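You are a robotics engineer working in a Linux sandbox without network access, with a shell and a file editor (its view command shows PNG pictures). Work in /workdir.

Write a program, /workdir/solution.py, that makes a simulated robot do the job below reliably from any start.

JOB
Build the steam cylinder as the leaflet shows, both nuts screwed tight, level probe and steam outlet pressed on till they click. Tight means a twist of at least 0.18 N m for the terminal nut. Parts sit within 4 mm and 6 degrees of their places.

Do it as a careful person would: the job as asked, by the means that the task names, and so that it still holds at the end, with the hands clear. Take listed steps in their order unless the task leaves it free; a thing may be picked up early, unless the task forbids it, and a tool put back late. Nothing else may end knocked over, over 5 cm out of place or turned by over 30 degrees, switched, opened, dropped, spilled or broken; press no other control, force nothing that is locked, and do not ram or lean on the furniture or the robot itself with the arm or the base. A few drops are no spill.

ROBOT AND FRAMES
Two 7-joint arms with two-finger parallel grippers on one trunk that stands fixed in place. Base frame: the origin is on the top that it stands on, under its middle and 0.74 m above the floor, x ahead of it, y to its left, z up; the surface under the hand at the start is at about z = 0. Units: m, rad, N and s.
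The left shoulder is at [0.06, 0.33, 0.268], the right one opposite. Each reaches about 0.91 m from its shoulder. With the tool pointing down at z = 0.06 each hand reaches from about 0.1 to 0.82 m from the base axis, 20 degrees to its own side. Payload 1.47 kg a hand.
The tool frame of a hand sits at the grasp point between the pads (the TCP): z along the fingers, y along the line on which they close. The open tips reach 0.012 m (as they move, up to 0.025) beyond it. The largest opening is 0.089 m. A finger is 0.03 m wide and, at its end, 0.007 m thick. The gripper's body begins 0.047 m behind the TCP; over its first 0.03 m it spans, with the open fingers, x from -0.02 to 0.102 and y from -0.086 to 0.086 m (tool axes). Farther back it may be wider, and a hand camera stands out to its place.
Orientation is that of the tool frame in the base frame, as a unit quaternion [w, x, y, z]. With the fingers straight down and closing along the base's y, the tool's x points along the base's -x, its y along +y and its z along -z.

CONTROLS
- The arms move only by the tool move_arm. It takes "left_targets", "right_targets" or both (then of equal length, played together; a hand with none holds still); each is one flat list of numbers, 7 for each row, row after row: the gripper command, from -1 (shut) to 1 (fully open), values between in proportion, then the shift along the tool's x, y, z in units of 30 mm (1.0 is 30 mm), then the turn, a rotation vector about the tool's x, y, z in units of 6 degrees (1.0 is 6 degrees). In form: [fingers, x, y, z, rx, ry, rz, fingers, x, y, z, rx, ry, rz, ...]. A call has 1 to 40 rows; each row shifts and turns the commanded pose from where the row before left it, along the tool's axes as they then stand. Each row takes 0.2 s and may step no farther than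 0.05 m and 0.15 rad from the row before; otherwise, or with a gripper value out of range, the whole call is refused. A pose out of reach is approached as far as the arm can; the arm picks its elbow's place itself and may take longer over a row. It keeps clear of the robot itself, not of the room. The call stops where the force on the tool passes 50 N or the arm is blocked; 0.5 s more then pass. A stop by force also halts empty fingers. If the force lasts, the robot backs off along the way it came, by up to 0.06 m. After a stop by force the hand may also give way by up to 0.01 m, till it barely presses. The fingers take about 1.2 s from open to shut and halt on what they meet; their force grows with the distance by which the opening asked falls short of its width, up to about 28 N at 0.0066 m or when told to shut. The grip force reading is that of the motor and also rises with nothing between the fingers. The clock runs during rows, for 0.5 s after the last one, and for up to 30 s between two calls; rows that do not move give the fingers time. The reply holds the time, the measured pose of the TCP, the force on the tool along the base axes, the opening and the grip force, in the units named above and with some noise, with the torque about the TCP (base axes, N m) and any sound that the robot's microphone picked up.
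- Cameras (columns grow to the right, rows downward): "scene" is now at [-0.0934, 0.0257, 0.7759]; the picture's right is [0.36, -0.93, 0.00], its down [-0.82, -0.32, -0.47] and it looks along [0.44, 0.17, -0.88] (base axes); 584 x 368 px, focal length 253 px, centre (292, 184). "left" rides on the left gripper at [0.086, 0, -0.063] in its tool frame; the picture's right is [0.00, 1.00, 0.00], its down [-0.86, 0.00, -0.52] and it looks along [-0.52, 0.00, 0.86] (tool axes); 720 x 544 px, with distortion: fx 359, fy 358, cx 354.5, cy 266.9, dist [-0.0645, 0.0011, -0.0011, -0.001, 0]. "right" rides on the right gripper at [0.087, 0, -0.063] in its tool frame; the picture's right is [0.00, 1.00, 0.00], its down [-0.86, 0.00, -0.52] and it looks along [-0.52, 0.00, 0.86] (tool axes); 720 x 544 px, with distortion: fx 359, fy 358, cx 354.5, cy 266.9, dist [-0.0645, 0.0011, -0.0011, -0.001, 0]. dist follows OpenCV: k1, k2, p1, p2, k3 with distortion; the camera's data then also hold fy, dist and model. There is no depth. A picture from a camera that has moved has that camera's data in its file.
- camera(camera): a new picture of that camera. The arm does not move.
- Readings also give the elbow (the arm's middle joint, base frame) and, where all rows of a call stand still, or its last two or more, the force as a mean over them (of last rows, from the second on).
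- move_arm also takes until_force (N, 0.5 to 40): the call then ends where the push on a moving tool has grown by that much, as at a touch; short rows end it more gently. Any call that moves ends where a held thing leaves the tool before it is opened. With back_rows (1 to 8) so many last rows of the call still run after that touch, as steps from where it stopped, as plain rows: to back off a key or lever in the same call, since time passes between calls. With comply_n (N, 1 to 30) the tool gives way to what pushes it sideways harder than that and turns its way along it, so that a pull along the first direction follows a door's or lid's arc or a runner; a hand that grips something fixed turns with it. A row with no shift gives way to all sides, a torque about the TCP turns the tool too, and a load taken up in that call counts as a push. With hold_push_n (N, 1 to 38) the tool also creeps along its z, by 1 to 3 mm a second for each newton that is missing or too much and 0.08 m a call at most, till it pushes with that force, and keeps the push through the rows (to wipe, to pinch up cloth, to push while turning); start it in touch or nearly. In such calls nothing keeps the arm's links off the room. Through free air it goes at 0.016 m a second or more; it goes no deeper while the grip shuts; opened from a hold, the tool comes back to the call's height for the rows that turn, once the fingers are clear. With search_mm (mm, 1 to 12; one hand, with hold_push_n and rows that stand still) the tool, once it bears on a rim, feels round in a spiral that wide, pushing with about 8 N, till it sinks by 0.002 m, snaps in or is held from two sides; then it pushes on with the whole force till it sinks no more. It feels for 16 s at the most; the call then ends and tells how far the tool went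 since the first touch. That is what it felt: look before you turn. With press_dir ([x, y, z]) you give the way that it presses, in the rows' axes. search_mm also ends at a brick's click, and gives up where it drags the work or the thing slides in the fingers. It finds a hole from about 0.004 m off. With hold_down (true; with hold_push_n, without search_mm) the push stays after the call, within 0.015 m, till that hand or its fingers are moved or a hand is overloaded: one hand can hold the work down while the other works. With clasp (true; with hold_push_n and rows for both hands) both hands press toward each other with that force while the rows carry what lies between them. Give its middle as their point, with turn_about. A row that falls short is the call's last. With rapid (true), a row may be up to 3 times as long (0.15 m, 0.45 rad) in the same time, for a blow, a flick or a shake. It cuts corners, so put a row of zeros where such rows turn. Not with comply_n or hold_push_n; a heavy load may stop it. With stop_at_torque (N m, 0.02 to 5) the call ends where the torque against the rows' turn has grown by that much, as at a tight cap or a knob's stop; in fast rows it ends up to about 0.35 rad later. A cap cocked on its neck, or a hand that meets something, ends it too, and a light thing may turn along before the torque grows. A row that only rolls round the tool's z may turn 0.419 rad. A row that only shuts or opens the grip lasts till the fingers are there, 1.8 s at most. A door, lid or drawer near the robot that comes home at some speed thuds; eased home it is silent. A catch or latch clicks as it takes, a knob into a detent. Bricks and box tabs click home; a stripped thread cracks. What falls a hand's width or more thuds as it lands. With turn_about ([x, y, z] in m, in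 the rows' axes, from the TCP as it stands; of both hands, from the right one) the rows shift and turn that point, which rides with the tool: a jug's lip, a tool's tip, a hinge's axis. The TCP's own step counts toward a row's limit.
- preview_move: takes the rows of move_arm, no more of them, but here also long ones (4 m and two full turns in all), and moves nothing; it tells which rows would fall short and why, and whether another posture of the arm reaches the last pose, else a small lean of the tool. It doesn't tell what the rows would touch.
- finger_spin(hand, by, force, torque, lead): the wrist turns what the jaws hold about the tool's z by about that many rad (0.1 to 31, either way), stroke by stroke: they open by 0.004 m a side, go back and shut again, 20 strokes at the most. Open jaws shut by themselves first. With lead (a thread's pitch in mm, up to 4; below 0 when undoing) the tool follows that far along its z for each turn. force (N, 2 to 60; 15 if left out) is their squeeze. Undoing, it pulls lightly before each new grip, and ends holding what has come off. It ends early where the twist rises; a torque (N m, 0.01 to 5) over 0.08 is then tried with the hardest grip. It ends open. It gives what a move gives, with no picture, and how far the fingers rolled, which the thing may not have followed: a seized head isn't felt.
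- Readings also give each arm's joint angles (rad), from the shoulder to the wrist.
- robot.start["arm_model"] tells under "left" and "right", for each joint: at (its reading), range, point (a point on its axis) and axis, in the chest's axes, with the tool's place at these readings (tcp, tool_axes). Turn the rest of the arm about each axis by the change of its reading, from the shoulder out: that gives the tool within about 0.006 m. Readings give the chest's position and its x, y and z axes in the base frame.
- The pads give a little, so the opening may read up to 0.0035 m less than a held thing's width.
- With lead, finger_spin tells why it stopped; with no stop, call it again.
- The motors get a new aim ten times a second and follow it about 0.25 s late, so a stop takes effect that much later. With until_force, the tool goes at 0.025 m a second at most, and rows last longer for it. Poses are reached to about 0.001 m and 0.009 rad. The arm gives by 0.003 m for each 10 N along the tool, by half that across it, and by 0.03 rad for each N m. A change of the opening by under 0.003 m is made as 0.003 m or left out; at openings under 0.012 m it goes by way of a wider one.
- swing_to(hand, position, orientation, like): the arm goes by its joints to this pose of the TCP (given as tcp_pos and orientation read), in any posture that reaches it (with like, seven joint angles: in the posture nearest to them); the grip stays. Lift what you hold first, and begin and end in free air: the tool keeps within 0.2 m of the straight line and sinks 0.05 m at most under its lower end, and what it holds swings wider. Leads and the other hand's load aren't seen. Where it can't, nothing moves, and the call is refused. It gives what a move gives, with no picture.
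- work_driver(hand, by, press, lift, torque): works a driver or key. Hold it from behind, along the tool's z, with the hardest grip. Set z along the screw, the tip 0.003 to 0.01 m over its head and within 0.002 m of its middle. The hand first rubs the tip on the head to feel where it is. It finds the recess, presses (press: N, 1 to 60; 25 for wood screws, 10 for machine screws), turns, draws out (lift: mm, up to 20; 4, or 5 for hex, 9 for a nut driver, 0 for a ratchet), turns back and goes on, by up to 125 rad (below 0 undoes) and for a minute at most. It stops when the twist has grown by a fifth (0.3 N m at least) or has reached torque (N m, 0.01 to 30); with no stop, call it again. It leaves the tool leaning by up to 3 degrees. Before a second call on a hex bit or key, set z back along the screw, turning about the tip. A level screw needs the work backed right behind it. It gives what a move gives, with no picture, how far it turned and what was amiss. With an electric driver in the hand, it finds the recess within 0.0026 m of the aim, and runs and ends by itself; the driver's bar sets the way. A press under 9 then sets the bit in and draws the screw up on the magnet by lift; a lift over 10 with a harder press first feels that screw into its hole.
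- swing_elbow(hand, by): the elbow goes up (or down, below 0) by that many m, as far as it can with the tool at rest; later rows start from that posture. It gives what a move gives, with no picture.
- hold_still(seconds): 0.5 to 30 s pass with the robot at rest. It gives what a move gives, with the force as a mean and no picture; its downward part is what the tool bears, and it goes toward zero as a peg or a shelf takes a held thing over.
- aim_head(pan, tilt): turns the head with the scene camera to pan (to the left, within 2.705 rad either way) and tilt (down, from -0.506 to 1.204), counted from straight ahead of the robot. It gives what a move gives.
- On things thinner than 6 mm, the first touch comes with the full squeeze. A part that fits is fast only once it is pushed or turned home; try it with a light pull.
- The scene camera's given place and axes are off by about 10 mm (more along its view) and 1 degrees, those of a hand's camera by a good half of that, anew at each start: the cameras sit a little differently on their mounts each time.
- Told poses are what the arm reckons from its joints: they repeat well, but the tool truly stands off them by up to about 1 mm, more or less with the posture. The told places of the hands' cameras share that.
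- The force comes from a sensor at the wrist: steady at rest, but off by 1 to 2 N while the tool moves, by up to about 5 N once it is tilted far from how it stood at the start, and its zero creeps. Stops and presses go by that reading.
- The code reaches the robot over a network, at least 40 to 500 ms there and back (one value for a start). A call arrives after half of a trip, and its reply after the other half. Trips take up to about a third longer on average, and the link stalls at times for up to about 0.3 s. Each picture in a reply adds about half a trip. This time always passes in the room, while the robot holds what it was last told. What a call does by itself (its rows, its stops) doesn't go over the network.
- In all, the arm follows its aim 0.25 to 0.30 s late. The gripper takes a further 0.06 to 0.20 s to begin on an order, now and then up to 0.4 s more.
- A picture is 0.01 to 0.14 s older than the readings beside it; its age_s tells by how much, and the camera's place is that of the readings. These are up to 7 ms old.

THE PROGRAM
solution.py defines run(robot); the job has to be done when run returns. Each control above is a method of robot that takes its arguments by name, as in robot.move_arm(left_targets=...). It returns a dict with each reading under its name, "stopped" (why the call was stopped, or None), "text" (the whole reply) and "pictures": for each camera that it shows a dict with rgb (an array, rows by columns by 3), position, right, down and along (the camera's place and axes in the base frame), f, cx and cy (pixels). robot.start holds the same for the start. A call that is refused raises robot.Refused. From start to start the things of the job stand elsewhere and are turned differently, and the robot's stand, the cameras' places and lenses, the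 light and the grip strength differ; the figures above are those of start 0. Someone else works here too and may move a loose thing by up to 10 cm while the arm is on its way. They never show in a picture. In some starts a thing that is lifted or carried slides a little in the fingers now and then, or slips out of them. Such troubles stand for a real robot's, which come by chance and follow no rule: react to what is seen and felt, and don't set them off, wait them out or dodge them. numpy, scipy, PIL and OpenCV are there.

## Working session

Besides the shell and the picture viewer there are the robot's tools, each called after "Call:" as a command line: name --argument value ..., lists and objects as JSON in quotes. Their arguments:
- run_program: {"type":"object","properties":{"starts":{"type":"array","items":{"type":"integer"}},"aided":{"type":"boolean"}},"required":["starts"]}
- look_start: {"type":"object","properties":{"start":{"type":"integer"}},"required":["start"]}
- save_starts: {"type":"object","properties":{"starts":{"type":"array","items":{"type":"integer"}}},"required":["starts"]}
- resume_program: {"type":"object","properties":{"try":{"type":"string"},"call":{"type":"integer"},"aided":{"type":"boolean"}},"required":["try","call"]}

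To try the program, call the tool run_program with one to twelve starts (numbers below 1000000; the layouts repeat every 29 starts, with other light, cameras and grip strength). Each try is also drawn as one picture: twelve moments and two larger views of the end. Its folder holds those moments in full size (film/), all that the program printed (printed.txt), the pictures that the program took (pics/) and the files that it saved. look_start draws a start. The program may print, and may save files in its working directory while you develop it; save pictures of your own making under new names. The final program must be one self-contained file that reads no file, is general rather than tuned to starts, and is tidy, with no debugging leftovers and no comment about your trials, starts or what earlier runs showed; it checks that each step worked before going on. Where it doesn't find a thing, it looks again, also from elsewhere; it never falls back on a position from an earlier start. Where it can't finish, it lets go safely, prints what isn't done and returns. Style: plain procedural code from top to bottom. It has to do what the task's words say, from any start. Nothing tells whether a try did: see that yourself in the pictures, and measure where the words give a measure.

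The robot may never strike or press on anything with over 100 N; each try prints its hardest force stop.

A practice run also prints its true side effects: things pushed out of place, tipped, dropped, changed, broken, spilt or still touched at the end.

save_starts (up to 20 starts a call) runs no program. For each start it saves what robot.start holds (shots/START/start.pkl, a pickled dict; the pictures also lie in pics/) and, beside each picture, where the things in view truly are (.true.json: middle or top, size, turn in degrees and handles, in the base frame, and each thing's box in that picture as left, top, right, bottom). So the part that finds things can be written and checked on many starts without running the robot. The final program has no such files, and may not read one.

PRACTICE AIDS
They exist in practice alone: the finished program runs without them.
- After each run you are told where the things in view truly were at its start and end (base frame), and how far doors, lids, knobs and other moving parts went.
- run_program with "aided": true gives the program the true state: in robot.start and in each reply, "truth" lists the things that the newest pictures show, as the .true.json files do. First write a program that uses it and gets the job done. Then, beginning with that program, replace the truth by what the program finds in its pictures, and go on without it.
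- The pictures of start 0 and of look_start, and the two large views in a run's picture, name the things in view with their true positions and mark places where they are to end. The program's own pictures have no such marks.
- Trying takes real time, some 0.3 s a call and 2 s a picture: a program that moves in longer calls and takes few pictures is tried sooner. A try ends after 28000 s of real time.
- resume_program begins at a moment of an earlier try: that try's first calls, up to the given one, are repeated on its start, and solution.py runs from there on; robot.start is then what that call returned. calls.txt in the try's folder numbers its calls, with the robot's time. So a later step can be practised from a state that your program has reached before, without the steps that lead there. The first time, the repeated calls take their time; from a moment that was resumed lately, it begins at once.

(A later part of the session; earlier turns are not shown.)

```bash
cd /workdir && cat src/e_vision.py src/f_find.py
```

```text
# ---------------------------------------------------------------- measuring in pictures

MOUNT = {hand: np.eye(4) for hand in HANDS}  # true camera pose in the frame of the told one
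WHITE = {}                                   # the shell's colour as each camera sees it


def edge_field(image, blur):
    """For each pixel a complex number: twice the angle of the edge there, and how clear it is."""
    smooth = cv2.GaussianBlur(image, (0, 0), blur)
    across, down = cv2.Sobel(smooth, -1, 1, 0) / 8, cv2.Sobel(smooth, -1, 0, 1) / 8
    xx, yy, xy = (cv2.GaussianBlur(p.sum(axis=2), (0, 0), blur) for p in (across ** 2, down ** 2, across * down))
    floor = (0.035 * smooth.mean(axis=2) + 1.5) ** 2 / blur
    return ((xx - yy + 2j * xy) / (xx + yy + floor)).astype(np.complex64)


def make_view(hand, picture, tool, opening):
    told = shift(*picture["position"])
    told[:3, :3] = Rotation.from_matrix(np.array([picture[k] for k in ("right", "down", "along")]).T).as_matrix()
    image = picture["rgb"].astype(np.float32)
    return {"hand": hand, "told": told, "tool": tool, "opening": opening, "lens": picture,
            "image": cv2.GaussianBlur(image, (0, 0), 0.7), "sharp": edge_field(image, 0.8), "soft": edge_field(image, 1.6)}


def look(hand):
    picture = call("camera", camera=hand)["pictures"][hand]
    return make_view(hand, picture, tool_pose(hand), reading(hand, "gripper_width"))


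def camera_pose(view):
    return view["told"] @ MOUNT[view["hand"]]


def project(view, points, pose=np.eye(4)):
    """Pixels of a body's points; given many poses of the body, a row of them for each."""
    lens, pose = view["lens"], inverse(camera_pose(view)) @ pose
    x, y, depth = np.moveaxis(points @ pose[..., :3, :3].swapaxes(-1, -2) + pose[..., None, :3, 3], -1, 0)
    x, y = x / np.maximum(depth, 1e-3), y / np.maximum(depth, 1e-3)
    k1, k2, p1, p2, k3 = lens["dist"]
    square = np.minimum(x * x + y * y, 3)
    gain = 1 + square * (k1 + square * (k2 + square * k3))
    return np.stack([lens["f"] * (x * gain + 2 * p1 * x * y + p2 * (square + 2 * x * x)) + lens["cx"],
                     lens["fy"] * (y * gain + p1 * (square + 2 * y * y) + 2 * p2 * x * y) + lens["cy"]], axis=-1)


def in_picture(view, pixels):
    rows, columns = view["sharp"].shape
    return (pixels[..., 0] > 3) & (pixels[..., 0] < columns - 4) & (pixels[..., 1] > 3) & (pixels[..., 1] < rows - 4)


def in_sight(view, points, others):
    """Which base frame points are neither outside the picture nor behind the fingers or the others."""
    seen = in_picture(view, project(view, points))
    for solids, pose in [(fingers(view["opening"] + 0.0005), view["tool"])] + others:
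        back = inverse(pose)
        local, eye = apply(back, points[seen]), apply(back, camera_pose(view)[:3, 3])
        seen[seen] = ~np.any([hidden_by(solid, local, eye) for solid in solids], axis=0)
    return seen


def outline(view, solids, pose, others):
    """The body's edge points that the view shows, in the body's frame, and the edges' normals in the picture."""
    eye = apply(inverse(pose), camera_pose(view)[:3, 3])
    spacing = 4 * np.linalg.norm(eye - solids[0]["centre"]) / view["lens"]["f"]
    points, directions = map(np.vstack, zip(*[edges_of(s, spacing, eye) for s in solids if s["edges"]]))
    seen = in_sight(view, apply(pose, points), [(solids, pose)] + others)
    points, directions = points[seen], directions[seen]
    along = unit(project(view, points + 1e-4 * directions, pose) - project(view, points, pose))
    return points, np.c_[-along[:, 1], along[:, 0]]


def sample(image, pixels):
    column, row = np.moveaxis(np.rint(pixels).astype(int), -1, 0)
    return image[np.clip(row, 0, image.shape[0] - 1), np.clip(column, 0, image.shape[1] - 1)]


def agreement(view, field, pixels, normals):
    """Per point, from -1 to 1: whether the picture has an edge there that runs the same way."""
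    return (sample(view[field], pixels) * (normals[:, 0] - 1j * normals[:, 1]) ** 2).real * in_picture(view, pixels)


def edge_share(views, solids, pose, others, changes):
    """How well the body's edges match the pictures after each of these small changes of its pose."""
    total, count = 0, 5
    for view in views:
        points, normals = outline(view, solids, pose, others)
        keep = slice(None, None, 1 + len(points) // 150)
        total = total + agreement(view, "soft", project(view, points[keep], changes @ pose), normals[keep]).sum(axis=1)
        count += len(points[keep])
    return total / count


def scan(views, solids, pose, span, others, plane=np.eye(3)[:2]):
    """Slides the body in the plane, up to span either way, to where its edges match best. Gives score and pose."""
    nearest = min(np.linalg.norm(camera_pose(view)[:3, 3] - pose[:3, 3]) for view in views)
    steps = np.linspace(-span, span, 2 * int(span / (0.008 * nearest)) + 3)
    changes = nudge(np.array(list(product(steps, steps))) @ np.c_[plane, 0 * plane])
    scores = edge_share(views, solids, pose, others, changes)
    return scores.max(), changes[np.argmax(scores)] @ pose


def nearest_edges(view, pixels, normals, reach):
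    """How far along each normal the picture's edge lies, and how much to trust it."""
    steps = np.arange(-reach - 1, reach + 1.01, 0.5)
    places = pixels[:, None] + steps[:, None] * normals[:, None]
    profile = np.stack([map_coordinates(view["image"][..., k], [places[..., 1], places[..., 0]], order=1, mode="nearest")
                        for k in range(3)], axis=-1)
    slope = np.linalg.norm(profile[:, 2:] - profile[:, :-2], axis=2)
    before, at, after, steps = slope[:, :-2], slope[:, 1:-1], slope[:, 2:], steps[2:-2]
    merit = np.sqrt(at) * (at > before) * (at >= after) * np.exp(-(steps / reach) ** 2)
    pick = np.arange(len(pixels)), np.argmax(merit, axis=1)
    bend = np.minimum(before[pick] - 2 * at[pick] + after[pick], -1e-6)
    found = steps[pick[1]] + np.clip(0.25 * (before[pick] - after[pick]) / bend, -0.3, 0.3)
    clear = agreement(view, "sharp", pixels + found[:, None] * normals, normals)
    return found, np.maximum(clear, 0) * (merit[pick] > 0)


def adjust(views, things, poses_for, spreads, others, reaches=(5, 3, 2, 2)):
    """Finds the values, each within about its spread of zero, for which the things' edges fit the views.

    Each thing is a list of solids, and poses_for(values, view) lists their poses. Gives the values and a score up to 1.
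    """
    spreads = np.array(spreads, float)
    scaled, score = np.zeros(len(spreads)), 0.0
    for reach in reaches:
        gaps, trusts, slopes = [], [], []
        for view in views:
            placed = list(zip(things, poses_for(scaled * spreads, view)))
            varied = np.array([poses_for((scaled + 0.01 * way) * spreads, view) for way in np.eye(len(spreads))])
            for k, (solids, pose) in enumerate(placed):
                points, normals = outline(view, solids, pose, others + placed[:k] + placed[k + 1:])
                pixels = project(view, points, pose)
                gap, trust = nearest_edges(view, pixels, normals, reach)
                gaps.append(gap)
                trusts.append(trust)
                slopes.append(((project(view, points, varied[:, k]) - pixels) * normals).sum(axis=2).T / 0.01)
        gaps, trusts, slopes = np.concatenate(gaps), np.concatenate(trusts), np.vstack(slopes)
        step = np.zeros(len(spreads))
        for _ in range(6):
            weights = trusts / (1 + ((gaps - slopes @ step) / (0.3 * reach)) ** 2)
            step = np.linalg.solve((slopes.T * weights) @ slopes + np.eye(len(spreads)), (slopes.T * weights) @ gaps - scaled)
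        scaled = scaled + step
        score = (trusts * np.exp(-((gaps - slopes @ step) / 0.9) ** 2)).sum() / (len(gaps) + 5)
    return scaled * spreads, score


def refine(views, solids, pose, spreads, others, frame=None):
    """Fits a body's pose; spreads are three shifts in mm and three turns in degrees, along the frame's axes."""
    frame = shift(*apply(pose, solids[0]["centre"])) if frame is None else frame
    rest = inverse(frame) @ pose
    spreads = np.r_[np.array(spreads[:3]) / 1000, np.radians(spreads[3:])]
    values, score = adjust(views, [solids], lambda values, view: [frame @ nudge(values) @ rest], spreads, others)
    return score, frame @ nudge(values) @ rest


def follow(views, solids, pose, span, spreads, others):
    """Finds a body that has shifted sideways by up to span. Gives score and pose."""
    return refine(views, solids, scan(views, solids, pose, span, others)[1], spreads, others)

# ---------------------------------------------------------------- finding the parts

SCENE = {name: shift(z=-2) for name in ("board", "shell", "leaflet")}  # their poses; far out of the way until they are found
BUILT = []   # solids of the cylinder as far as it is built
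LOOSE = []   # the parts still to be fitted: {"kind", "pose"}

RANDOM = np.random.default_rng(0)
TURNS = np.array([about_z(angle) for angle in range(0, 360, 15)])
CERTAIN, SURE, PLAUSIBLE = 0.42, 0.3, 0.2                 # scores of a fit
LEVEL, TIPPED = (3, 3, 0.7, 0.1, 0.1, 4), (3, 3, 2, 5, 5, 5)  # how far a fit may stray, in mm and degrees


def bodies(*without):
    """Everything known that can hide or obstruct a part, as solids and pose."""
    return [(BUILT, SCENE["shell"]), (SOLIDS["board"], SCENE["board"]), (SOLIDS["leaflet"], SCENE["leaflet"])] + [
        (SOLIDS[part["kind"]], part["pose"]) for part in LOOSE if not any(part is other for other in without)]


def surface(solids, spacing=0.004):
    return np.vstack([edges_of(solid, spacing)[0] for solid in solids])


def middle(kind, pose):
    return apply(pose, SOLIDS[kind][0]["centre"])


def hangs(kind, pose):
    """Whether a flat part hangs or leans on something."""
    return kind in FLAT and 8 < tilt(pose) < 172


def blockers(views, point, reach, without=None):
    """Those solids that lie near enough to the lines of sight to hide something within reach of the point."""
    lines = np.vstack([np.linspace(point, camera_pose(view)[:3, 3], 40) for view in views])
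    near = [([solid for solid in solids if distance_to(solid, apply(inverse(pose), lines)).min() < reach + 0.006], pose)
            for solids, pose in bodies(without)]
    return [body for body in near if body[0]]


def coloured(view, kind, pixels):
    red, green, blue = np.moveaxis(np.log((sample(view["image"], pixels) + 1) / WHITE[view["hand"]]), -1, 0)
    values, ranges = np.stack([red - green, blue - green, green], axis=-1)[..., None, :], np.array(COLOURS[kind])
    return ((values > ranges[..., 0]) & (values < ranges[..., 1])).all(axis=-1).any(axis=-1)


def colour_share(views, kind, pose, others, changes=np.eye(4)):
    """How much of the part would show its colour at this pose, or after each of these small changes of it."""
    if kind not in COLOURS:
        return 1.0
    core = dict(SOLIDS[kind][0])
    core["size"] = np.maximum(core["size"] - 0.003, 0.001)
    if core["round"] and core["hole"]:
        core["hole"] += 0.003
    points = surface([core])
    points = points[::1 + len(points) // 100]
    hits = np.hstack([coloured(view, kind, project(view, points[in_sight(view, apply(pose, points), others)], changes @ pose))
                      for view in views])
    return hits.sum(axis=-1) / (hits.shape[-1] + 1)


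def resting(kind, point, level, part_tilt, part_heading):
    """The pose of a part that rests on this level with its middle over the point."""
    pose = about_z(part_heading) @ about_y(part_tilt)
    lowest = apply(pose, surface(SOLIDS[kind], 0.002))[:, 2].min()
    return shift(*(point[:2] - middle(kind, pose)[:2]), level - lowest) @ pose


def supports():
    """What a part can lie on besides the table, as solids and pose."""
    return [([solid for solid in SOLIDS["board"] if solid["edges"]], SCENE["board"]), (BUILT, SCENE["shell"])]


def levels_near(point):
    """Heights of the surfaces near the point that a part could rest on."""
    aloft = int(point[2] > ON_CYLINDER)
    solids, pose = supports()[aloft]
    local = apply(inverse(pose), point)
    levels = [top_of(solid) for solid in solids if aloft * ON_CYLINDER < top_of(solid) < LID_TOP + 0.003
              and distance_to(solid, np.array([[*local[:2], solid["centre"][2]]]))[0] < 0.03 + 0.05 * aloft]
    if not levels or (abs(local[:2]) > SOLIDS["board"][0]["size"][:2] - 0.02).any():
        levels.append(0.0)
    return sorted(set(np.round(levels, 4)))


def rests_near(kind, point):
    """Poses in which the part could rest near the point, each with how far its fit may stray."""
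    stands = apply(SCENE["board"], HOLDERS["electrode"])
    if kind == "electrode" and np.linalg.norm(stands[:, :2] - point[:2], axis=1).min() < 0.012:
        stand = shift(*point[:2], BOARD_TOP) @ about_z(heading(SCENE["board"][:3, 1]))
        return [(stand @ about_y(lean), (3, 3, 0.5, 1, 0.3, 1)) for lean in np.arange(-2.4, 2.5, 0.8)]
    level_rests, edge_rests = RESTS[kind]
    levels, rests, axis = levels_near(point), [], shift(*point[:2])
    for level in levels:
        for part_tilt, step in level_rests + (edge_rests if level < levels[-1] else ()):
            first = resting(kind, point, level, part_tilt, 0)
            spreads = LEVEL if (part_tilt, step) in level_rests else TIPPED
            rests += [(axis @ about_z(angle) @ inverse(axis) @ first, spreads) for angle in range(0, SYMMETRY.get(kind, 360), step)]
    return rests


def support_gap(kind, pose):
    """How far the part, at this pose, would float above its support; below zero it would sink into it."""
    points = apply(pose, surface(SOLIDS[kind], 0.003))
    gaps = [distance_to(solid, apply(inverse(frame), points)).min() for solids, frame in supports() for solid in solids]
    return min(points[:, 2].min(), *gaps)


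def by_colour(views, kind, fit, others):
    """The fit, with its score lowered where its colour is wrong."""
    score, pose = fit
    return score * min(1, 0.4 + 1.2 * colour_share(views, kind, pose, others)), pose


def judged(views, kind, fit, others):
    """The fit of a loose part, with its score lowered where its colour or its support is wrong."""
    score, pose = by_colour(views, kind, fit, others)
    if kind != "electrode" or tilt(pose) > 10:
        score *= np.exp(-(max(0, abs(support_gap(kind, pose)) - 0.0015) / 0.003) ** 2)
    return score, pose


def weakest_match(views, solids, pose, others):
    """How well the body's edges match in the direction in which they do worst; a mere straight line fails this."""
    matched, count = 0, 2
    for view in views:
        points, normals = outline(view, solids, pose, others)
        weights = (unit(normals @ camera_pose(view)[:2, :2].T) @ TURNS[:12, :2, 0].T) ** 4
        matched = matched + agreement(view, "sharp", project(view, points, pose), normals) @ weights
        count = count + weights.sum(axis=0)
    return (matched / count).min()


def ranked(fits):
    return sorted(fits, key=lambda fit: -fit[0])


def best(fits):
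    return ranked(fits)[0]


def shaken(views, kind, pose, others):
    """The pose of a part that may lie askew: tries random changes of its pose and narrows them down round the best."""
    spread = np.diag([0.012] * 3 + [0.25] * 3) ** 2
    for _ in range(12):
        values = np.vstack([np.zeros(6), RANDOM.multivariate_normal(np.zeros(6), spread, 1000)])
        centre = shift(*middle(kind, pose))
        changes = centre @ nudge(values) @ inverse(centre)
        merits = edge_share(views, SOLIDS[kind], pose, others, changes) + colour_share(views, kind, pose, others, changes) / 2
        elite = np.argsort(-merits)[:25]
        pose, apart = changes[elite[0]] @ pose, values[elite] - values[elite[0]]
        spread = 0.15 * spread + 0.7 * apart.T @ apart / len(apart)
    return pose


def identify(views, kind, point, span, part=None):
    """Finds how a part lies within span of the point; for a known part it tries harder. Gives score and pose."""
    views = [view for view in views if in_picture(view, project(view, point)).all()]
    if not views:
        return 0.0, None
    views, solids = sorted(views, key=lambda view: np.linalg.norm(camera_pose(view)[:3, 3] - point))[:3], SOLIDS[kind]
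    others = blockers(views, point, span + np.linalg.norm(surface(solids) - solids[0]["centre"], axis=1).max(), part)

    def fitted(judge, pose, spreads):
        score, pose = judge(views, kind, refine(views, solids, pose, spreads, others), others)
        return min(score, 1.3 * weakest_match(views, solids, pose, others)), pose

    def merit(fit):
        """Of two poses that fit about equally well, the one that explains more edges is right."""
        return fit[0] * sum(len(outline(view, solids, fit[1], others)[0]) for view in views) ** 0.4

    rough = ranked(scan(views, solids, pose, span, others) + (spreads,) for pose, spreads in rests_near(kind, point))
    likely = ranked(judged(views, kind, fit[:2], others) + fit[2:] for fit in rough[:24])[:6]
    fit = max((fitted(judged, pose, spreads) for _, pose, spreads in likely), key=merit)
    if part is not None and fit[0] < CERTAIN:
        starts = [part["pose"], fit[1]] * 2 + [guess[1] for guess in likely]
        _, pose = max((fitted(by_colour, shaken(views, kind, pose, others), TIPPED) for pose in starts), key=merit)
        other = max((fitted(by_colour, pose @ about_z(angle), TIPPED) for angle in range(0, SYMMETRY.get(kind, 1), 6)), key=merit)
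        if other[0] > SURE and merit(other) > 1.25 * merit(fit) and abs(support_gap(kind, other[1])) < 0.012:
            return other
    return fit


def patches(views, kind, count):
    """The places on and round the board, and on the cylinder, where the kind's colour is thickest."""
    cell = 0.0025
    x, y = np.meshgrid(np.arange(-0.33, 0.385, cell), np.arange(-0.445, 0.445, cell))
    points = apply(SCENE["board"], np.c_[x.ravel(), y.ravel(), np.full(x.size, 0.024)])
    points[np.linalg.norm(points[:, :2] - SCENE["shell"][:2, 3], axis=1) < 0.078, 2] = LID_TOP + 0.007
    for view in views:
        view.setdefault("ground", in_sight(view, points, [(SOLIDS["shell"], SCENE["shell"])]))
    votes = sum(coloured(view, kind, project(view, points)) & view["ground"] for view in views) / (sum(view["ground"] for view in views) + 0.3)
    inner, outer = PATCHES[kind]
    steps = np.arange(-int(1.6 * outer / cell), int(1.6 * outer / cell) + 1) * cell
    radius = np.hypot(steps, steps[:, None])
    inside, around = (radius >= inner) & (radius <= outer), radius > 1.3 * outer
    strength = cv2.filter2D(votes.reshape(x.shape), -1, inside / inside.sum() - 0.7 * around / around.sum()).ravel()
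    found = []
    while len(found) < count and strength.max() > 0.06:
        found.append(points[np.argmax(strength)])
        strength[np.linalg.norm(points - found[-1], axis=1) < 2 * outer] = 0
    return found


def coloured_room(views, kind):
    """The points over and round the board at which most of the views see the kind's colour."""
    points = apply(SCENE["board"], np.mgrid[-0.25:0.3:0.004, -0.445:0.445:0.004, 0:0.26:0.004].reshape(3, -1).T)
    votes = sum(coloured(view, kind, project(view, points)) for view in views)
    points, votes = points[votes >= 3], votes[votes >= 3]
    return points[votes > 0.7 * sum(in_sight(view, points, [(BUILT, SCENE["shell"])]) for view in views)]


def askew(views, kind):
    """Fits for a part that hangs or leans, from those of many random poses that best fill the room of its colour."""
    cloud, core, others = coloured_room(views, kind), surface(SOLIDS[kind][:1], 0.02), bodies()
    if len(cloud) < 20:
        return []
    turns = Rotation.random(80000, RANDOM).as_matrix()
    turns = turns[turns[:, 2, 2] > -0.2]
    places = RANDOM.choice(cloud, len(turns)) - (turns @ RANDOM.choice(core, len(turns))[..., None])[..., 0]
    gaps, _ = KDTree(cloud).query(core @ turns.swapaxes(1, 2) + places[:, None], distance_upper_bound=0.02)
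    fits = []
    for k in np.argsort(np.minimum(gaps, 0.02).sum(axis=1))[:5]:
        pose = shaken(views, kind, shift(*places[k]) @ turn(turn_vector(turns[k])), others)
        fits.append(by_colour(views, kind, refine(views, SOLIDS[kind], pose, TIPPED, others), others))
    return ranked(fits)[:2]


def leads(views, kind, count):
    """Scores and poses of what looks like such a part in these views, the most likely first."""
    def fits_at(places, span):
        return [fit for fit in ranked(identify(views, kind, place, span) for place in places) if fit[0] > 0.08]

    if kind in HOLDERS:
        yield from fits_at(apply(SCENE["board"], HOLDERS[kind]), 0.004)
    yield from fits_at(patches(views, "plate" if kind == "electrode" else kind, count + 3), SPANS.get(kind, 0.012))
    if kind in ("strainer", "bar", "gasket"):
        yield from askew(views, kind)


def find_shell(views):
    """Searches the whole work area for the shell's rim. Gives score and pose."""
    return best(scan(views, SOLIDS["shell"][:2], shift(x, y), 0.04, [])
                for x in np.arange(0.24, 0.53, 0.07) for y in np.arange(-0.2, 0.45, 0.07))


def find_leaflet(views):
    """Measures where the leaflet leans behind the board. If that fails, it is taken to stand well into the work area."""
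    expected = SCENE["board"] @ shift(0.188, 0.22, 0.005) @ about_y(30)
    score, pose = follow(views, SOLIDS["leaflet"], expected, 0.07, (3, 3, 0.5, 0.1, 0.5, 2), [(BUILT, SCENE["shell"])])
    SCENE["leaflet"] = pose if score > CERTAIN else shift(y=-0.05) @ expected


def fit_mount(hand, views, names):
    """Adjusts how the camera sits on the hand, together with the named things' places. Gives the score."""
    def poses(values):
        return [SCENE[name] @ nudge([x, y, 0, 0, 0, angle]) for name, (x, y, angle) in zip(names, values[6:].reshape(-1, 3))]

    def poses_for(values, view):
        return camera_pose(view) @ inverse(nudge(values)) @ inverse(camera_pose(view)) @ poses(values)

    spreads = [0.004] * 3 + [0.01] * 3 + [0.003, 0.003, 0.03] * len(names)
    values, score = adjust(views, [SOLIDS[name] for name in names], poses_for, spreads, [], (5, 4, 3, 3, 2, 2))
    MOUNT[hand] = MOUNT[hand] @ nudge(values)
    SCENE.update(zip(names, poses(values)))
    return score


def calibrate(hand, round_views, far_views):
    """Measures the camera's mount, the shell and the board, from views all round the shell and others. Gives the score."""
    rows, places = [], []
    for view in round_views:
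        _, pose = best(scan([view], SOLIDS["shell"], shift(z=z) @ SCENE["shell"], 0.024, []) for z in np.linspace(-0.016, 0.016, 9))
        places.append(pose[:3, 3])
        rows.append(np.c_[-camera_pose(view)[:3, :3], np.eye(3)[:, :2]])
    rough = np.linalg.lstsq(np.vstack(rows), np.concatenate(places), rcond=None)[0]
    MOUNT[hand] = MOUNT[hand] @ shift(*rough[:3])
    SCENE["shell"] = shift(*rough[3:])
    score = fit_mount(hand, round_views, ["shell"])
    _, SCENE["board"] = best(scan(round_views, SOLIDS["board"], SCENE["shell"] @ about_z(angle), 0.006, [(SOLIDS["shell"], SCENE["shell"])])
                             for angle in np.arange(-5, 5.1, 0.5))
    fit_mount(hand, round_views + far_views, ["shell", "board"])
    rim = apply(SCENE["shell"], edges_of(tube(78.4, 148.9, 149), 0.01)[0])
    WHITE[hand] = np.median(np.vstack([sample(view["image"], project(view, rim)) for view in round_views]), axis=0)
    return score
```

```bash
cd /workdir && cat src/g_plan.py
```

```text
# ---------------------------------------------------------------- planning grasps

def site(z, width, depth, rank=0, y=0, turned=(0, 0, 0), least=5):
    """A place for the pads, in mm. They close along its y; the tips pass it by depth, or by least when they lean. Rank 0 is best."""
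    return {"frame": shift(0, y / 1000, z / 1000) @ turn(np.radians(turned)), "width": width / 1000,
            "depth": depth / 1000, "least": min(least, depth) / 1000, "rank": rank}


ENDWAYS = (90, 0, 0)
SITES = {
    "strainer": [site(99, 12.8, 10), site(70, 30.2, 12, 2), site(44, 30.2, 12, 3), site(16, 30.2, 12, 4)],
    "electrode": [site(145, 5.7, 24, turned=(0, 0, 90)), site(145, 5.7, 24, 2)],
    "bar": [site(5, 26, 3.5, turned=(0, 0, 90))] + [site(8, 26, 5, 1, y, (0, 0, 90)) for y in (-47, 47)]
    + [site(5, 26, 3.5, 3, y, (0, 0, 90)) for y in (-25, 25)],
    "gasket": [site(2.5, 8.4, 2, 0, y) for y in (71.4, -71.4)],
    "lid": [site(16, 24, 8, turned=(0, 0, angle)) for angle in range(0, 360, 15)],
    "washer": [site(2.4, 24, 4.5), site(3.8, 24, 4.5, 4, least=0)],
    "nut": [site(9, 25.6, 5), site(6, 25.6, 5, 1), site(12.5, 25.6, 5, 1), site(7, 14, 7, 3, turned=ENDWAYS)],
    "probe": [site(46, 16, 8), site(52, 16, 8, 2), site(18, 4.8, 6, 3, least=2), site(9, 4.8, 6, 4, least=2),
              site(28, 55.8, 6, 4, turned=ENDWAYS)],
    "outlet": [site(36, 22.8, 9), site(10, 33.6, 9, 1), site(23, 45.8, 9, 3, turned=ENDWAYS)],
}
LEANS = (0, -15, -30, 15, 25, 33, -45, -68)
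MOST_SLOPE = 0.28  # of the line on which the fingers close

# The tilts in which a part is laid down to be gripped anew, the one nearest to its seat first; and where.
STAGES = {"strainer": (0, 90), "electrode": (94,), "nut": (0, 90, 180), "probe": (90,), "outlet": (101, 0, 180)}
SPOTS = [(0.09, -0.36), (0.04, -0.36), (0.12, -0.33), (-0.125, -0.27), (-0.125, -0.2), (0.05, 0.14), (0.05, 0.22),
         (-0.125, -0.12), (0.12, -0.11), (0.05, 0.29), (-0.06, 0.28)]
RAILS = (-0.085, 0.19, 0.022)  # the gasket's holder
MOST_DROP = {"washer": 0.02, "gasket": 0.014}  # how far above the board these may be let go, if the fingers stand out below them

# Round the board: table, wall and what stands beyond its two ends.
SURROUNDINGS = [box(-600, 600, -900, 900, -50, 0), box(385, 500, -900, 900, 0, 900), box(-170, 170, -900, -440, 0, 78),
                box(-170, 170, -900, -475, 0, 150), box(-200, 200, 440, 900, 0, 60)]
UNDER_RIM = [tube(81, 12, 133, hole=74)]  # this room cannot be reached from above
TRUNK = [tube(55, 0, 800), tube(65, 0, 340, x=60, y=330), tube(65, 0, 340, x=60, y=-330)]
ROOMY, TIGHT, GROUND_GAP = 0.004, 0.001, 0.0012
TRAVEL_LEVEL, OVER_STUDS = 0.26, 0.205
FAILED = []  # hand and pose of the grasps and placements that have just failed


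def shape(solids, pose=np.eye(4)):
    """Solids prepared for clearance checks."""
    return {"solids": solids, "points": apply(pose, surface(solids, 0.005)), "back": inverse(pose),
            "centres": np.array([solid["centre"] for solid in solids]), "sizes": np.array([solid["size"] for solid in solids])}


@lru_cache(maxsize=None)
def hand_shape(opening, closing_to=None):
    return shape(fingers(opening, closing_to) + HAND_BODY)


@lru_cache(maxsize=None)
def part_shape(kind):
    return shape(SOLIDS[kind])


def is_hooked(part):
    """Whether it is the gasket, hanging from a stud down over the shell's rim."""
    return part is not None and part["kind"] == "gasket" and tilt(part["pose"]) > 45


def obstacles(*without):
    """All that the hands must keep off, but for these parts."""
    fixed = SURROUNDINGS if any(map(is_hooked, without)) else SURROUNDINGS + UNDER_RIM
    return [shape(*body) for body in bodies(*without) + [(fixed, SCENE["board"]), (TRUNK, np.eye(4))]]


def keeps_off(points, body, margin):
    """Whether all the points stay margin away from the body."""
    local = apply(body["back"], points)
    near = (body["centres"] + body["sizes"] + margin > local.min(axis=0)) & (body["centres"] - body["sizes"] - margin < local.max(axis=0))
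    return all(distance_to(body["solids"][k], local).min() >= margin for k in np.flatnonzero(near.all(axis=1)))


def is_clear(body, pose, room, margin):
    """Whether the body stays margin away from what is beside it and GROUND_GAP above what is under it."""
    pose = shift(z=max(margin - GROUND_GAP, 0)) @ pose
    points, back = apply(pose, body["points"]), inverse(pose)
    return (all(keeps_off(points, other, margin) for other in room)
            and all(keeps_off(apply(back, other["points"]), body, margin) for other in room))


def lean_of(tool):
    return np.degrees(np.arctan2(-tool[..., 2, 0], -tool[..., 2, 2]))


def outward_heading(hand, point):
    return heading(point[:2] - ROBOT["arms"][hand]["point"][0][:2])


def strain(hand, tool):
    """How awkward a pose is: the arm folded or stretched, the wrist rolled far, the hand leaning."""
    distance = np.linalg.norm(tool[:2, 3] - ROBOT["arms"][hand]["point"][0][:2])
    roll = wrapped(heading(tool[:3, 1]) + 90 - outward_heading(hand, tool[:3, 3]))
    return 4 * abs(distance - 0.4) + abs(roll) / 360 + abs(lean_of(tool)) / 12 + 8 * abs(tool[2, 1])


def raised(tool, points, level):
    """The tool's pose, lifted until none of the points that ride with it is below level."""
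    return shift(z=max(0, level - apply(tool, points)[:, 2].min())) @ tool


def is_possible(hand, tool, points):
    """Whether the arm can take this pose, with the points that ride on it well away from the other arm's shoulder."""
    from_shoulder = apply(tool, points) - ROBOT["arms"][other_hand(hand)]["point"][0]
    return np.linalg.norm(from_shoulder[:, :2], axis=1).min() > 0.15 and posture(hand, tool) is not None


def tops(hand, tool, points):
    """The possible poses at travelling height: straight above this one, then ever farther aside."""
    for distance, angle in [(0, 0), *product((0.06, 0.12), (180, 0, 90, -90))]:
        aside = apply(about_z(outward_heading(hand, tool[:3, 3]) + angle), [distance, 0, 0])
        top = shift(*aside) @ raised(tool, points, TRAVEL_LEVEL)
        if is_possible(hand, top, points):
            yield top


def in_reach(hand, tool, points, room):
    """Whether the arm can come down to this pose with its forearm clear of the room."""
    if (any(hand == failed[0] and is_near(tool, failed[1], 0.05, 12) for failed in FAILED)
            or not all(is_possible(hand, pose, points) for pose in (tool, raised(shift(z=0.09) @ tool, points, OVER_STUDS + 0.025)))
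            or next(tops(hand, tool, points), None) is None):
        return False
    model = ROBOT["arms"][hand]
    elbow, wrist, axis = model["point"][3], model["point"][5], model["axis"][4]
    forearm = apply(arm_chain(model, posture(hand, tool))[4], np.linspace(wrist, wrist + 0.8 * axis * (axis @ (elbow - wrist)), 8))
    return all(keeps_off(forearm, other, 0.052) for other in room)


def turned_copies(kind, pose):
    """The poses in which the part looks just the same."""
    if kind not in SYMMETRY:
        pose = shift(*pose[:3, 3]) @ about_z(heading(pose[:3, 2])) @ about_y(tilt(pose))
    return pose @ TURNS[::SYMMETRY.get(kind, 15) // 15]


def fingerprint(pose):
    return (pose.round(4) + 0).tobytes()


def pad_points(place, lean, headroom):
    """Where on the pad the site may lie so that the pad's lower corner stays off the ground: across and depth."""
    sine, cosine = np.sin(np.radians(lean)), np.cos(np.radians(lean))
    options = [(across, min(place["depth"], (headroom - GROUND_GAP - 0.0003 - 0.015 * abs(sine) + across * sine) / cosine))
               for across in np.array([0, 4, -4, 8, -8, 11, -11]) / 1000]
    options = [(across, depth) for across, depth in options if depth >= (place["least"] if lean else 0)]
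    options = options[:1] + [option for option in options[1:] if abs(option[0]) == 0.008]
    return options + [(across, depth / 2) for across, depth in options if not lean]


def grasps(kind, pose):
    """All ways to take the part, best first. Each has the tool's pose and the grip: the part in the tool's frame."""
    found, tried = [], set()
    bottom = apply(pose, part_shape(kind)["points"])[:, 2].min()
    levels = sorted(levels_near(middle(kind, pose)), key=lambda level: abs(level - bottom))[:2] + [0] * int(bottom > 0.03)
    places = [dict(place, depth=place["depth"] + 0.005 * hangs(kind, pose)) for place in SITES[kind]]
    for place, copy in product(places, turned_copies(kind, pose)):
        frame = copy @ place["frame"]
        pitch = np.degrees(np.arctan2(-frame[2, 0], frame[2, 2]))
        facing = frame @ about_y(-pitch)
        if abs(frame[2, 1]) > MOST_SLOPE or fingerprint(facing) in tried:
            continue
        tried.add(fingerprint(facing))
        height = frame[2, 3] - abs(frame[2, 1]) * (place["width"] / 2 + 0.012)
        for lean in LEANS:
            for across, depth in {pad for level in levels for pad in pad_points(place, lean, height - level)}:
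                pad = shift(across, 0, finger_reach(place["width"]) - depth)
                hold = pad @ about_y(lean - 180)
                tool, grip = facing @ inverse(hold), hold @ about_y(pitch) @ inverse(place["frame"])
                cost = place["rank"] + 150 * (place["depth"] - depth) + 150 * abs(across)
                found += [{"kind": kind, "hand": hand, "tool": tool, "grip": grip, "width": place["width"], "pad": pad,
                           "cost": cost + strain(hand, tool)} for hand in HANDS]
    return sorted(found, key=lambda grasp: grasp["cost"])


def load_points(grasp):
    """Points of the hand and of the part that it holds, in the tool's frame."""
    return np.vstack([hand_shape(grasp["width"])["points"], apply(grasp["grip"], part_shape(grasp["kind"])["points"])])


def opening_for(grasp, margin):
    return grasp["width"] + 3 * margin + 0.002


def can_take(grasp, room, margin):
    return (is_clear(hand_shape(opening_for(grasp, margin), grasp["width"]), grasp["tool"], room, margin)
            and is_clear(hand_shape(grasp["width"] + 0.002), inverse(grasp["grip"]), [part_shape(grasp["kind"])], 0.0002)
            and in_reach(grasp["hand"], grasp["tool"], load_points(grasp), room))


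def is_flimsy(grasp):
    """Whether only a corner of the pads holds a nut; that is good for turning it over on the spot, but not for carrying it."""
    return grasp["kind"] == "nut" and lean_of(grasp["tool"]) < -50


def goal_at(kind, pose, lowest_lean, highest_lean):
    return {"pose": pose, "copies": turned_copies(kind, pose), "leans": (lowest_lean, highest_lean)}


def placements(grasp, goal, room):
    """Poses of the tool that bring the part to the goal and leave the hand room to open, best first."""
    opened = hand_shape(grasp["width"] + 0.007, grasp["width"])
    tools = goal["copies"] @ inverse(grasp["grip"])
    tools = tools[(abs(tools[:, 2, 1]) < MOST_SLOPE) & (lean_of(tools) > goal["leans"][0]) & (lean_of(tools) < goal["leans"][1])]
    if is_flimsy(grasp):
        tools = [tool for tool in tools if is_near(tool, grasp["tool"], 0.06, 95)]
    for margin, low in product((ROOMY, 0.0005), sorted(tools, key=lambda tool: strain(grasp["hand"], tool))):
        tool = raised(low, opened["points"], BOARD_TOP + GROUND_GAP + 0.0003)
        if (tool[2, 3] - low[2, 3] < MOST_DROP.get(grasp["kind"], 0.009) and is_clear(opened, tool, room, margin)
                and in_reach(grasp["hand"], tool, load_points(grasp), room)):
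            yield tool


def transfers(kind, pose, goals, room, margins):
    """Each grasp that can bring the part from this pose to one of the goals, with that goal."""
    reached = {}
    for margin, grasp in product(margins, grasps(kind, pose)):
        key = (grasp["hand"], fingerprint(grasp["grip"]), is_flimsy(grasp) and fingerprint(grasp["tool"]))
        if key not in reached:
            reached[key] = next((goal for goal in goals if next(placements(grasp, goal, room), None) is not None), None)
        if reached[key] and (margin >= ROOMY or lean_of(grasp["tool"]) > -40) and can_take(grasp, room, margin):
            yield dict(grasp, opening=opening_for(grasp, margin)), reached[key]


def free_spots(kind, part_tilt, room):
    """Goals on the board where the part can be laid down in this tilt."""
    steepest = 56 if kind == "gasket" else 46
    headings = (0, 90) if kind == "bar" else (0,) if part_tilt % 180 == 0 else (45, 75, 100)
    for spot, angle in product([(x, y, BOARD_TOP) for x, y in SPOTS] + [RAILS] * (kind == "gasket"), headings):
        pose = resting(kind, apply(SCENE["board"], spot), spot[2], part_tilt, angle)
        if is_clear(part_shape(kind), shift(z=0.002) @ pose, room, 0.012):
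            yield goal_at(kind, pose, -steepest, steepest)


def plans(part, seat, room):
    """Grasps with their goals: the seat if that can be done at once, else a spot from which to go on."""
    kind = part["kind"]
    yield from transfers(kind, part["pose"], [seat], room, (ROOMY, TIGHT))
    known = [seat]
    for part_tilt in STAGES.get(kind, (0,)):
        onward = list(known)
        spots = (spot for spot in free_spots(kind, part_tilt, room) if np.linalg.norm((spot["pose"] - part["pose"])[:3, 3]) > 0.01
                 and any(transfers(kind, spot["pose"], onward, room, (0.006,))))
        while some := list(islice(spots, 3)):
            yield from transfers(kind, part["pose"], some, room, (ROOMY, TIGHT))
            known += some


def rolls(pose):
    return 45 < tilt(pose) < 135


def ways_out(kind, pose, room):
    """The directions in which the part is free to slide or roll, those first that lead to the most open place."""
    ways, body = [], part_shape(kind)
    apart = [other for other in room if is_clear(body, shift(z=0.003) @ pose, [other], -0.002)]
    for way in (about_z(heading(pose[:3, 2])) @ TURNS[6::12] if rolls(pose) else TURNS[::3])[:, :3, 0]:
        ends = [shift(*(way * distance)) @ pose for distance in np.arange(0.01, 0.065, 0.01)]
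        free = list(takewhile(lambda end: is_clear(body, shift(z=0.003) @ end, apart, 0), ends))
        if len(free) > 1:
            ways.append((sum(can_take(grasp, room, ROOMY) for grasp in grasps(kind, free[-1])[:240:3]), way, len(free) * 0.01))
    return [way[1:] for way in ranked(ways) if way[0]]


def drags(kind, pose, room):
    """Ways to draw the part out by the shut fingertips on its top: the hand, the tool's two poses and the part's new one."""
    crown = np.r_[middle(kind, pose)[:2], apply(pose, part_shape(kind)["points"])[:, 2].max()]
    crowns = [crown] + [crown + side * pose[:3, 2] for side in (-0.03, 0.03) if kind == "strainer"]
    for (way, distance), lean, crown, side, hand in product(ways_out(kind, pose, room), (0, 15, 30, 45), crowns, (-1, 1), HANDS):
        start = hand_pose(crown + 0.005 * way, heading(way) + 90 + 90 * side, side * lean) @ shift(-0.015 * side, 0, -finger_reach(0))
        stroke = way * min(distance, 0.04)
        lag = stroke / 2 * rolls(pose)
        end = shift(*stroke[:2], -np.linalg.norm(lag) * np.tan(np.radians(lean))) @ start
        if all(is_clear(hand_shape(0), shift(z=-0.002) @ tool, room, TIGHT) and in_reach(hand, tool, hand_shape(0)["points"], room)
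               for tool in poses_between(start, end, 0.02)):
            yield hand, start, shift(*stroke) @ start, shift(*(stroke - lag)) @ pose
```

```bash
cd /workdir && cat src/h_move.py src/i_handle.py
```

```text
# ---------------------------------------------------------------- getting about

PARKING = {"left": hand_pose((0.3, 0.55, 0.33), 180), "right": hand_pose((0.3, -0.52, 0.33), 180)}
HELD = {}  # the grasp by which a hand holds a part


def riding(hand):
    """Points of the hand and of what it holds, in the tool's frame."""
    return load_points(HELD[hand]) if hand in HELD else hand_shape(0.018)["points"]


def has_hold(hand, grasp):
    return abs(reading(hand, "gripper_width") - grasp["width"]) < 0.0035


def check_hold(hand):
    if hand in HELD and not has_hold(hand, HELD[hand]):
        raise Trouble("the %s has slipped" % HELD[hand]["kind"])


def creep(hand, goal, force=8, step=0.005):
    """Moves slowly and stops at a touch. True if the way was free."""
    stopped = move(hand, goal, step, until_force=force)["stopped"]
    check_hold(hand)
    return not stopped


def glide(hand, goal, force=8):
    """Moves slowly along a way that should be free."""
    if not creep(hand, goal, force):
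        raise Trouble("the %s hand met something on its way" % hand)


def whole_room():
    """The obstacles for brisk moves. They include the room over the cylinder, where a part may just have been set."""
    return obstacles() + [shape([tube(62, 133, 1000 * OVER_STUDS)], SCENE["shell"])]


def is_free(hand, pose, room, margin):
    """Whether the hand, with its load or at any opening, stays margin away from the room and twice that above it."""
    pose = shift(z=-2 * margin) @ pose
    if hand not in HELD:
        return is_clear(hand_shape(FULL_OPENING, 0), pose, room, margin)
    return (is_clear(hand_shape(HELD[hand]["width"]), pose, room, margin)
            and is_clear(part_shape(HELD[hand]["kind"]), pose @ HELD[hand]["grip"], room, margin))


def hover_over(hand, tool):
    """The lowest pose straight above this one from which the way up is free."""
    room, hover = whole_room(), raised(tool, riding(hand), TRAVEL_LEVEL)
    for height in np.arange(0, hover[2, 3] - tool[2, 3], 0.015)[::-1]:
        if not is_free(hand, shift(z=height) @ tool, room, 0.012):
            break
        hover = shift(z=height) @ tool
    return hover


def is_at(hand, goal):
    return is_near(AIM[hand], goal, 0.0005, 0.1)


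def go_straight(hand, goal):
    """Moves briskly to goal if the straight way is free and in reach. True if the hand is there."""
    if not is_at(hand, goal):
        room = whole_room()
        if not (all(is_free(hand, pose, room, 0.006) for pose in poses_between(AIM[hand], goal, 0.02)[1:-1]) and reachable(hand, goal)):
            return False
        move(hand, goal)
        check_hold(hand)
    return True


def keeps_posture(hand, goal):
    """Whether all joints turn smoothly on the straight way to goal."""
    joints = [reading(hand, "joint angles")] + [posture(hand, pose) for pose in poses_between(AIM[hand], goal, 0.03)]
    return all(angles is not None for angles in joints) and abs(np.diff(joints, axis=0)).max() < 0.5


def travel(hand, goal):
    """Swings to goal; where that is refused, by way of a pose halfway there. True if the hand is there."""
    half = shift(*(goal - AIM[hand])[:3, 3] / 2)
    stops = [raised(pose, riding(hand), TRAVEL_LEVEL) for pose in (inverse(half) @ goal, half @ AIM[hand])]
    arrived = swing(hand, goal) or any(swing(hand, stop) and swing(hand, goal) for stop in stops)
    check_hold(hand)
    return arrived


def rise(hand):
    """Rises slowly while things are near; a part that catches on its way up gets a second pull."""
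    hover = hover_over(hand, AIM[hand])
    if not (is_at(hand, hover) or creep(hand, hover, 15)):
        glide(hand, hover, 15)


def lift_clear(hand):
    """Rises until the hand and its load are above everything on the board."""
    rise(hand)
    if not any(go_straight(hand, top) for top in tops(hand, AIM[hand], riding(hand))):
        raise Trouble("the %s hand cannot rise" % hand)


def park(hand):
    if not is_at(hand, PARKING[hand]):
        lift_clear(hand)
        if not travel(hand, PARKING[hand]):
            raise Trouble("the %s hand cannot get out of the way" % hand)


def approach(hand, goal, opening):
    """Brings the hand to goal from above, with this opening. False if the arm cannot get there."""
    park(other_hand(hand))
    rise(hand)
    hover = hover_over(hand, goal)
    if not (np.linalg.norm((AIM[hand] - goal)[:2, 3]) < 0.09 and keeps_posture(hand, hover) and go_straight(hand, hover)):
        lift_clear(hand)
        if not any(travel(hand, top) and go_straight(hand, hover) for top in islice(tops(hand, goal, riding(hand)), 3)):
            return False
    if opening != OPENING[hand]:
        jaws(hand, opening)
    if not is_at(hand, goal):
        if not reachable(hand, goal):
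            return False
        glide(hand, goal)
    return True


# ---------------------------------------------------------------- looking round

CAMERA = (0.086, 0, -0.063)  # in the tool's frame
OVERVIEW_LINES = {"left": (0.26, 0.12), "right": (-0.22, -0.04)}
OVERVIEWS = ((0.36, 0, -20), (0.28, 180, -10), (0.4, 90, -10))  # x, yaw and lean of the hand, one for each round
SEARCH_ORDER = ("electrode", "strainer", "lid", "gasket", "bar", "outlet", "probe", "washer", "nut")


def views_from(hand, tools):
    return [look(hand) for tool in tools if approach(hand, tool, FULL_OPENING)]


def overview(hand, x, yaw, lean):
    return views_from(hand, [hand_pose((x, y, 0.31), yaw, lean) for y in OVERVIEW_LINES[hand]])


def views_round_shell(hand):
    place = SCENE["shell"][:2, 3]
    return views_from(hand, [hand_pose((*place, 0.28), outward_heading(hand, place) + roll) for roll in (45, 135, 225, 315)])


def get_bearings():
    """Finds the shell, the board and the leaflet, and measures how both cameras sit. Gives the views of the board."""
    BUILT[:] = [dict(solid) for solid in SOLIDS["shell"]]
    for viewpoint in OVERVIEWS:
        views = []
        for hand in HANDS:
            far_views = overview(hand, *viewpoint)
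            MOUNT[hand] = np.eye(4)
            if not views:
                _, SCENE["shell"] = find_shell(far_views)
            round_views = views_round_shell(hand)
            if len(round_views) < 3 or calibrate(hand, round_views, far_views) < SURE:
                break
            views += far_views
        else:
            find_leaflet(views)
            return views
    raise Trouble("the cylinder shell was not found")


def close_views(point, without=None):
    """Two views of the point from near by and from different sides, as far as the arms allow."""
    room, views = obstacles(without), []
    options = [(hand, hand_pose(point, yaw, lean) @ shift(z=-distance), distance)
               for hand, yaw, lean, distance in product(HANDS, range(0, 360, 45), (0, -20), (0.12, 0.2, 0.28))]
    for hand, tool, _ in sorted(options, key=lambda option: strain(*option[:2]) + 15 * option[2]):
        if views and (hand != views[0]["hand"] or tool[:3, 1] @ views[0]["tool"][:3, 1] > 0.2
                      or np.linalg.norm(apply(tool - views[0]["tool"], CAMERA)[:2]) < 0.08):
            continue
        hidden = any(hidden_by(solid, apply(inverse(pose), [point + 0.006 * UP]), apply(inverse(pose) @ tool, CAMERA))[0]
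                     for solids, pose in bodies(without) for solid in solids)
        opened = hand_shape(FULL_OPENING)
        if not hidden and is_clear(opened, shift(z=-0.02) @ tool, room, 0.012) and in_reach(hand, tool, opened["points"], room):
            views += views_from(hand, [tool])
            if len(views) == 2:
                break
    return views


def inspect(part):
    """Looks closely at a part and notes how it lies. False if it is not there."""
    point, points = middle(**part), apply(part["pose"], part_shape(part["kind"])["points"])
    views = close_views(point, part) or close_views(points[np.argmax(points[:, 2])], part)
    score, pose = identify(views, part["kind"], point, 0.014, part)
    if score > PLAUSIBLE:
        if part["kind"] in FLAT and tilt(pose) > 90:
            pose = pose @ shift(z=top_of(SOLIDS[part["kind"]][0])) @ about_y(180)
        gap = support_gap(part["kind"], pose)
        part["pose"] = shift(z=-gap) @ pose if abs(gap) < 0.003 and not hangs(part["kind"], pose) else pose
    return score > PLAUSIBLE


def is_new(part):
    """Whether the part lies neither where a known one does nor on the seat of its twin."""
    known = [middle(other["kind"], other["pose"]) for other in LOOSE]
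    known += [apply(SCENE["shell"], np.array(step[1:4]) / 1000) for step in STEPS if step[0] == part["kind"] and step[2]]
    return all(np.linalg.norm((place - middle(part["kind"], part["pose"]))[:2]) > 0.014 for place in known)


def note_parts(views, kind, count, urgent):
    """Notes up to count parts of this kind; it looks closely at those that are doubtful or urgent."""
    for score, pose in leads(views, kind, count):
        part = {"kind": kind, "pose": pose}
        if is_new(part) and ((score > SURE and not urgent) or inspect(part)) and is_new(part):
            LOOSE.append(part)
            count -= 1
            if not count:
                break


def take_stock(kinds, views=None):
    """Finds where these parts lie, looking again from elsewhere, and into the shell, for any that is missing."""
    LOOSE.clear()
    for attempt, viewpoint in enumerate(OVERVIEWS):
        if attempt or not views:
            views = [view for hand in HANDS for view in overview(hand, *viewpoint)]
        if attempt:
            views += views_round_shell(HANDS[attempt % 2])
        for kind in SEARCH_ORDER:
            if missing := kinds.count(kind) - sum(part["kind"] == kind for part in LOOSE):
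                note_parts(views, kind, missing, kind == kinds[0])
        if len(LOOSE) == len(kinds):
            break


def review_cylinder(views, others):
    """Measures anew where the cylinder stands."""
    _, SCENE["shell"] = refine(views, BUILT, SCENE["shell"], (1, 1, 0.5, 0.01, 0.01, 0.5), others, SCENE["shell"])


def review_pins(views, others):
    """Measures anew how the pins in the cylinder lean."""
    for pin in BUILT:
        if pin["name"] in PINS and not pin.get("held"):
            rest = [solid for solid in BUILT if solid is not pin]
            score, pose = follow(views, [pin], SCENE["shell"], 0.006, (1, 1, 0.01, 0.01, 0.01, 0.01), others + [(rest, SCENE["shell"])])
            if score > PLAUSIBLE:
                pin["centre"] = apply(inverse(SCENE["shell"]) @ pose, pin["centre"])


# ---------------------------------------------------------------- handling a part

def come_down_on(part, grasp):
    """Brings the open fingers round the part, after a last look. False if the arm cannot get there."""
    hand, kind = grasp["hand"], part["kind"]
    near = grasp["tool"] @ shift(z=-0.045) if hangs(**part) else shift(z=0.045) @ grasp["tool"]
    if not approach(hand, near, grasp["opening"]) or not reachable(hand, grasp["tool"]):
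        FAILED.append((hand, grasp["tool"]))
        return False
    score, pose = follow([look(hand)], SOLIDS[kind], part["pose"], 0.005, (1.5, 1.5, 0.01, 0.01, 0.01, 0.01), bodies(part))
    if score < 0.6 * PLAUSIBLE:
        raise Trouble("the %s is no longer where it was" % kind)
    grasp["tool"] = pose @ inverse(part["pose"]) @ grasp["tool"]
    creep(hand, shift(z=-0.0007) @ grasp["tool"], 4, 0.004)
    if AIM[hand][2, 3] > grasp["tool"][2, 3] + 0.003:
        FAILED.append((hand, grasp["tool"]))
        raise Trouble("the fingers met something on their way to the %s" % kind)
    return True


def pick(part, grasp):
    """Takes the part. False if the arm cannot get there."""
    hand = grasp["hand"]
    if not come_down_on(part, grasp):
        return False
    jaws(hand, 0)
    if not has_hold(hand, grasp):
        jaws(hand, grasp["opening"])
        FAILED.append((hand, grasp["tool"]))
        raise Trouble("the fingers missed the %s" % part["kind"])
    across, _, along = apply(inverse(tool_pose(hand)), grasp["tool"][:3, 3])
    HELD[hand] = dict(grasp, planned=grasp["grip"], grip=shift(across, 0, along) @ grasp["grip"])
    LOOSE[:] = [other for other in LOOSE if other is not part]
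    if is_hooked(part):  # up off the stud, then out from under the rim
        creep(hand, shift(z=0.025) @ AIM[hand])
        creep(hand, shift(*0.025 * unit((part["pose"] - SCENE["shell"])[:2, 3])) @ AIM[hand])
    return True


def pick_by_plan(part, options):
    """Takes the part by the first of these plans that works out. Gives the hand and the goal."""
    return next(((grasp["hand"], goal) for grasp, goal in islice(options, 15) if pick(part, grasp)), (None, None))


def measure_grip(view, grasp):
    """How the part sits in the fingers; it may have slid down. An electrode, seen edge on, does not show that."""
    if grasp["kind"] == "electrode":
        return grasp["grip"]
    solids, others = SOLIDS[grasp["kind"]], bodies()
    pad = view["tool"] @ grasp["pad"]
    level_pad = pad @ about_y(lean_of(pad))
    fits = []
    for slide in np.arange(0, 0.016, 0.003):
        _, pose = scan([view], solids, shift(z=-slide) @ view["tool"] @ grasp["planned"], 0.0015, others, level_pad[:3, 1:3].T)
        score, pose = refine([view], solids, pose, (0.002, 0.4, 1, 0.3, 0.002, 1.5), others, level_pad)
        fits.append((score - 4 * slide, pose))
    score, pose = best(fits)
    return inverse(view["tool"]) @ pose if score > PLAUSIBLE else grasp["planned"]


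def present(hand, goal, height):
    """Brings the held part this high above the goal. Gives the view from there and the tool's pose at the goal."""
    grasp = HELD[hand]
    for tool in islice(placements(dict(grasp, grip=grasp["planned"]), goal, obstacles()), 8):
        if approach(hand, shift(z=height) @ tool, 0) and reachable(hand, tool):
            view = look(hand)
            grasp["grip"] = measure_grip(view, grasp)
            return view, tool @ grasp["planned"] @ inverse(grasp["grip"])
        FAILED.append((hand, tool))
    raise Trouble("the %s cannot be brought to its place in this grip" % grasp["kind"])


def release(hand):
    jaws(hand, HELD.pop(hand)["width"] + 0.007)
    rise(hand)


def lay_down(hand, spot):
    """Lays the held part on the board. Gives it as a loose part."""
    _, tool = present(hand, spot, 0.03)
    glide(hand, shift(z=0.015) @ tool)
    fingers_free = raised(shift(z=-0.002) @ tool, hand_shape(HELD[hand]["width"])["points"], BOARD_TOP + GROUND_GAP)
    creep(hand, fingers_free, 3, 0.002)
    part = {"kind": HELD[hand]["kind"], "pose": spot["pose"]}
    LOOSE.insert(0, part)
    release(hand)
    return part


def make_room(part, seat):
    """Looks closely at a part that is in the way of gripping this one, and lays it aside. True if the way is then free."""
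    for other in sorted(LOOSE, key=lambda other: np.linalg.norm(middle(**other) - middle(**part)))[1:3]:
        if any(plans(part, seat, obstacles(part, other))) and inspect(other):
            kind, room = other["kind"], obstacles(other)
            spots = [spot for part_tilt in STAGES.get(kind, (0,)) for spot in free_spots(kind, part_tilt, room)
                     if np.linalg.norm(middle(kind, spot["pose"]) - middle(**part)) > 0.14]
            hand, spot = pick_by_plan(other, transfers(kind, other["pose"], spots, room, (ROOMY, TIGHT)))
            if hand:
                lay_down(hand, spot)
                break
    return any(plans(part, seat, obstacles(part)))


def draw_out(part):
    """Draws a part that cannot be gripped where it lies into the open, with a light press on its top. True if it did."""
    kind = part["kind"]
    if kind in ("gasket", "lid", "electrode") or (kind == "strainer" and tilt(part["pose"]) < 45):
        return False
    for hand, start, end, pose in islice(drags(kind, part["pose"], obstacles(part)), 4):
        if approach(hand, shift(z=0.02) @ start, 0) and reachable(hand, start) and reachable(hand, end):
            if not creep(hand, shift(z=-0.008) @ start, 2, 0.002):
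                down = (AIM[hand][:3, :3].T @ -UP).tolist()
                move(hand, shift(*(end - start)[:3, 3]) @ AIM[hand], 0.004, hold_push_n=3, press_dir=down)
                part["pose"] = pose
            move(hand, shift(z=0.02) @ AIM[hand], 0.005)
            return True
    return False


def let_go():
    """Puts back whatever is still between the fingers, and lifts the hands clear."""
    for hand, grasp in list(HELD.items()):
        with suppress(Trouble):
            grasp["width"] = jaws(hand, 0)
            if grasp["width"] > 0.002 and approach(hand, shift(z=0.06) @ grasp["tool"], 0):
                creep(hand, shift(z=-0.002) @ grasp["tool"], 4, 0.003)
        release(hand)
    for hand in HANDS:
        lift_clear(hand)
```

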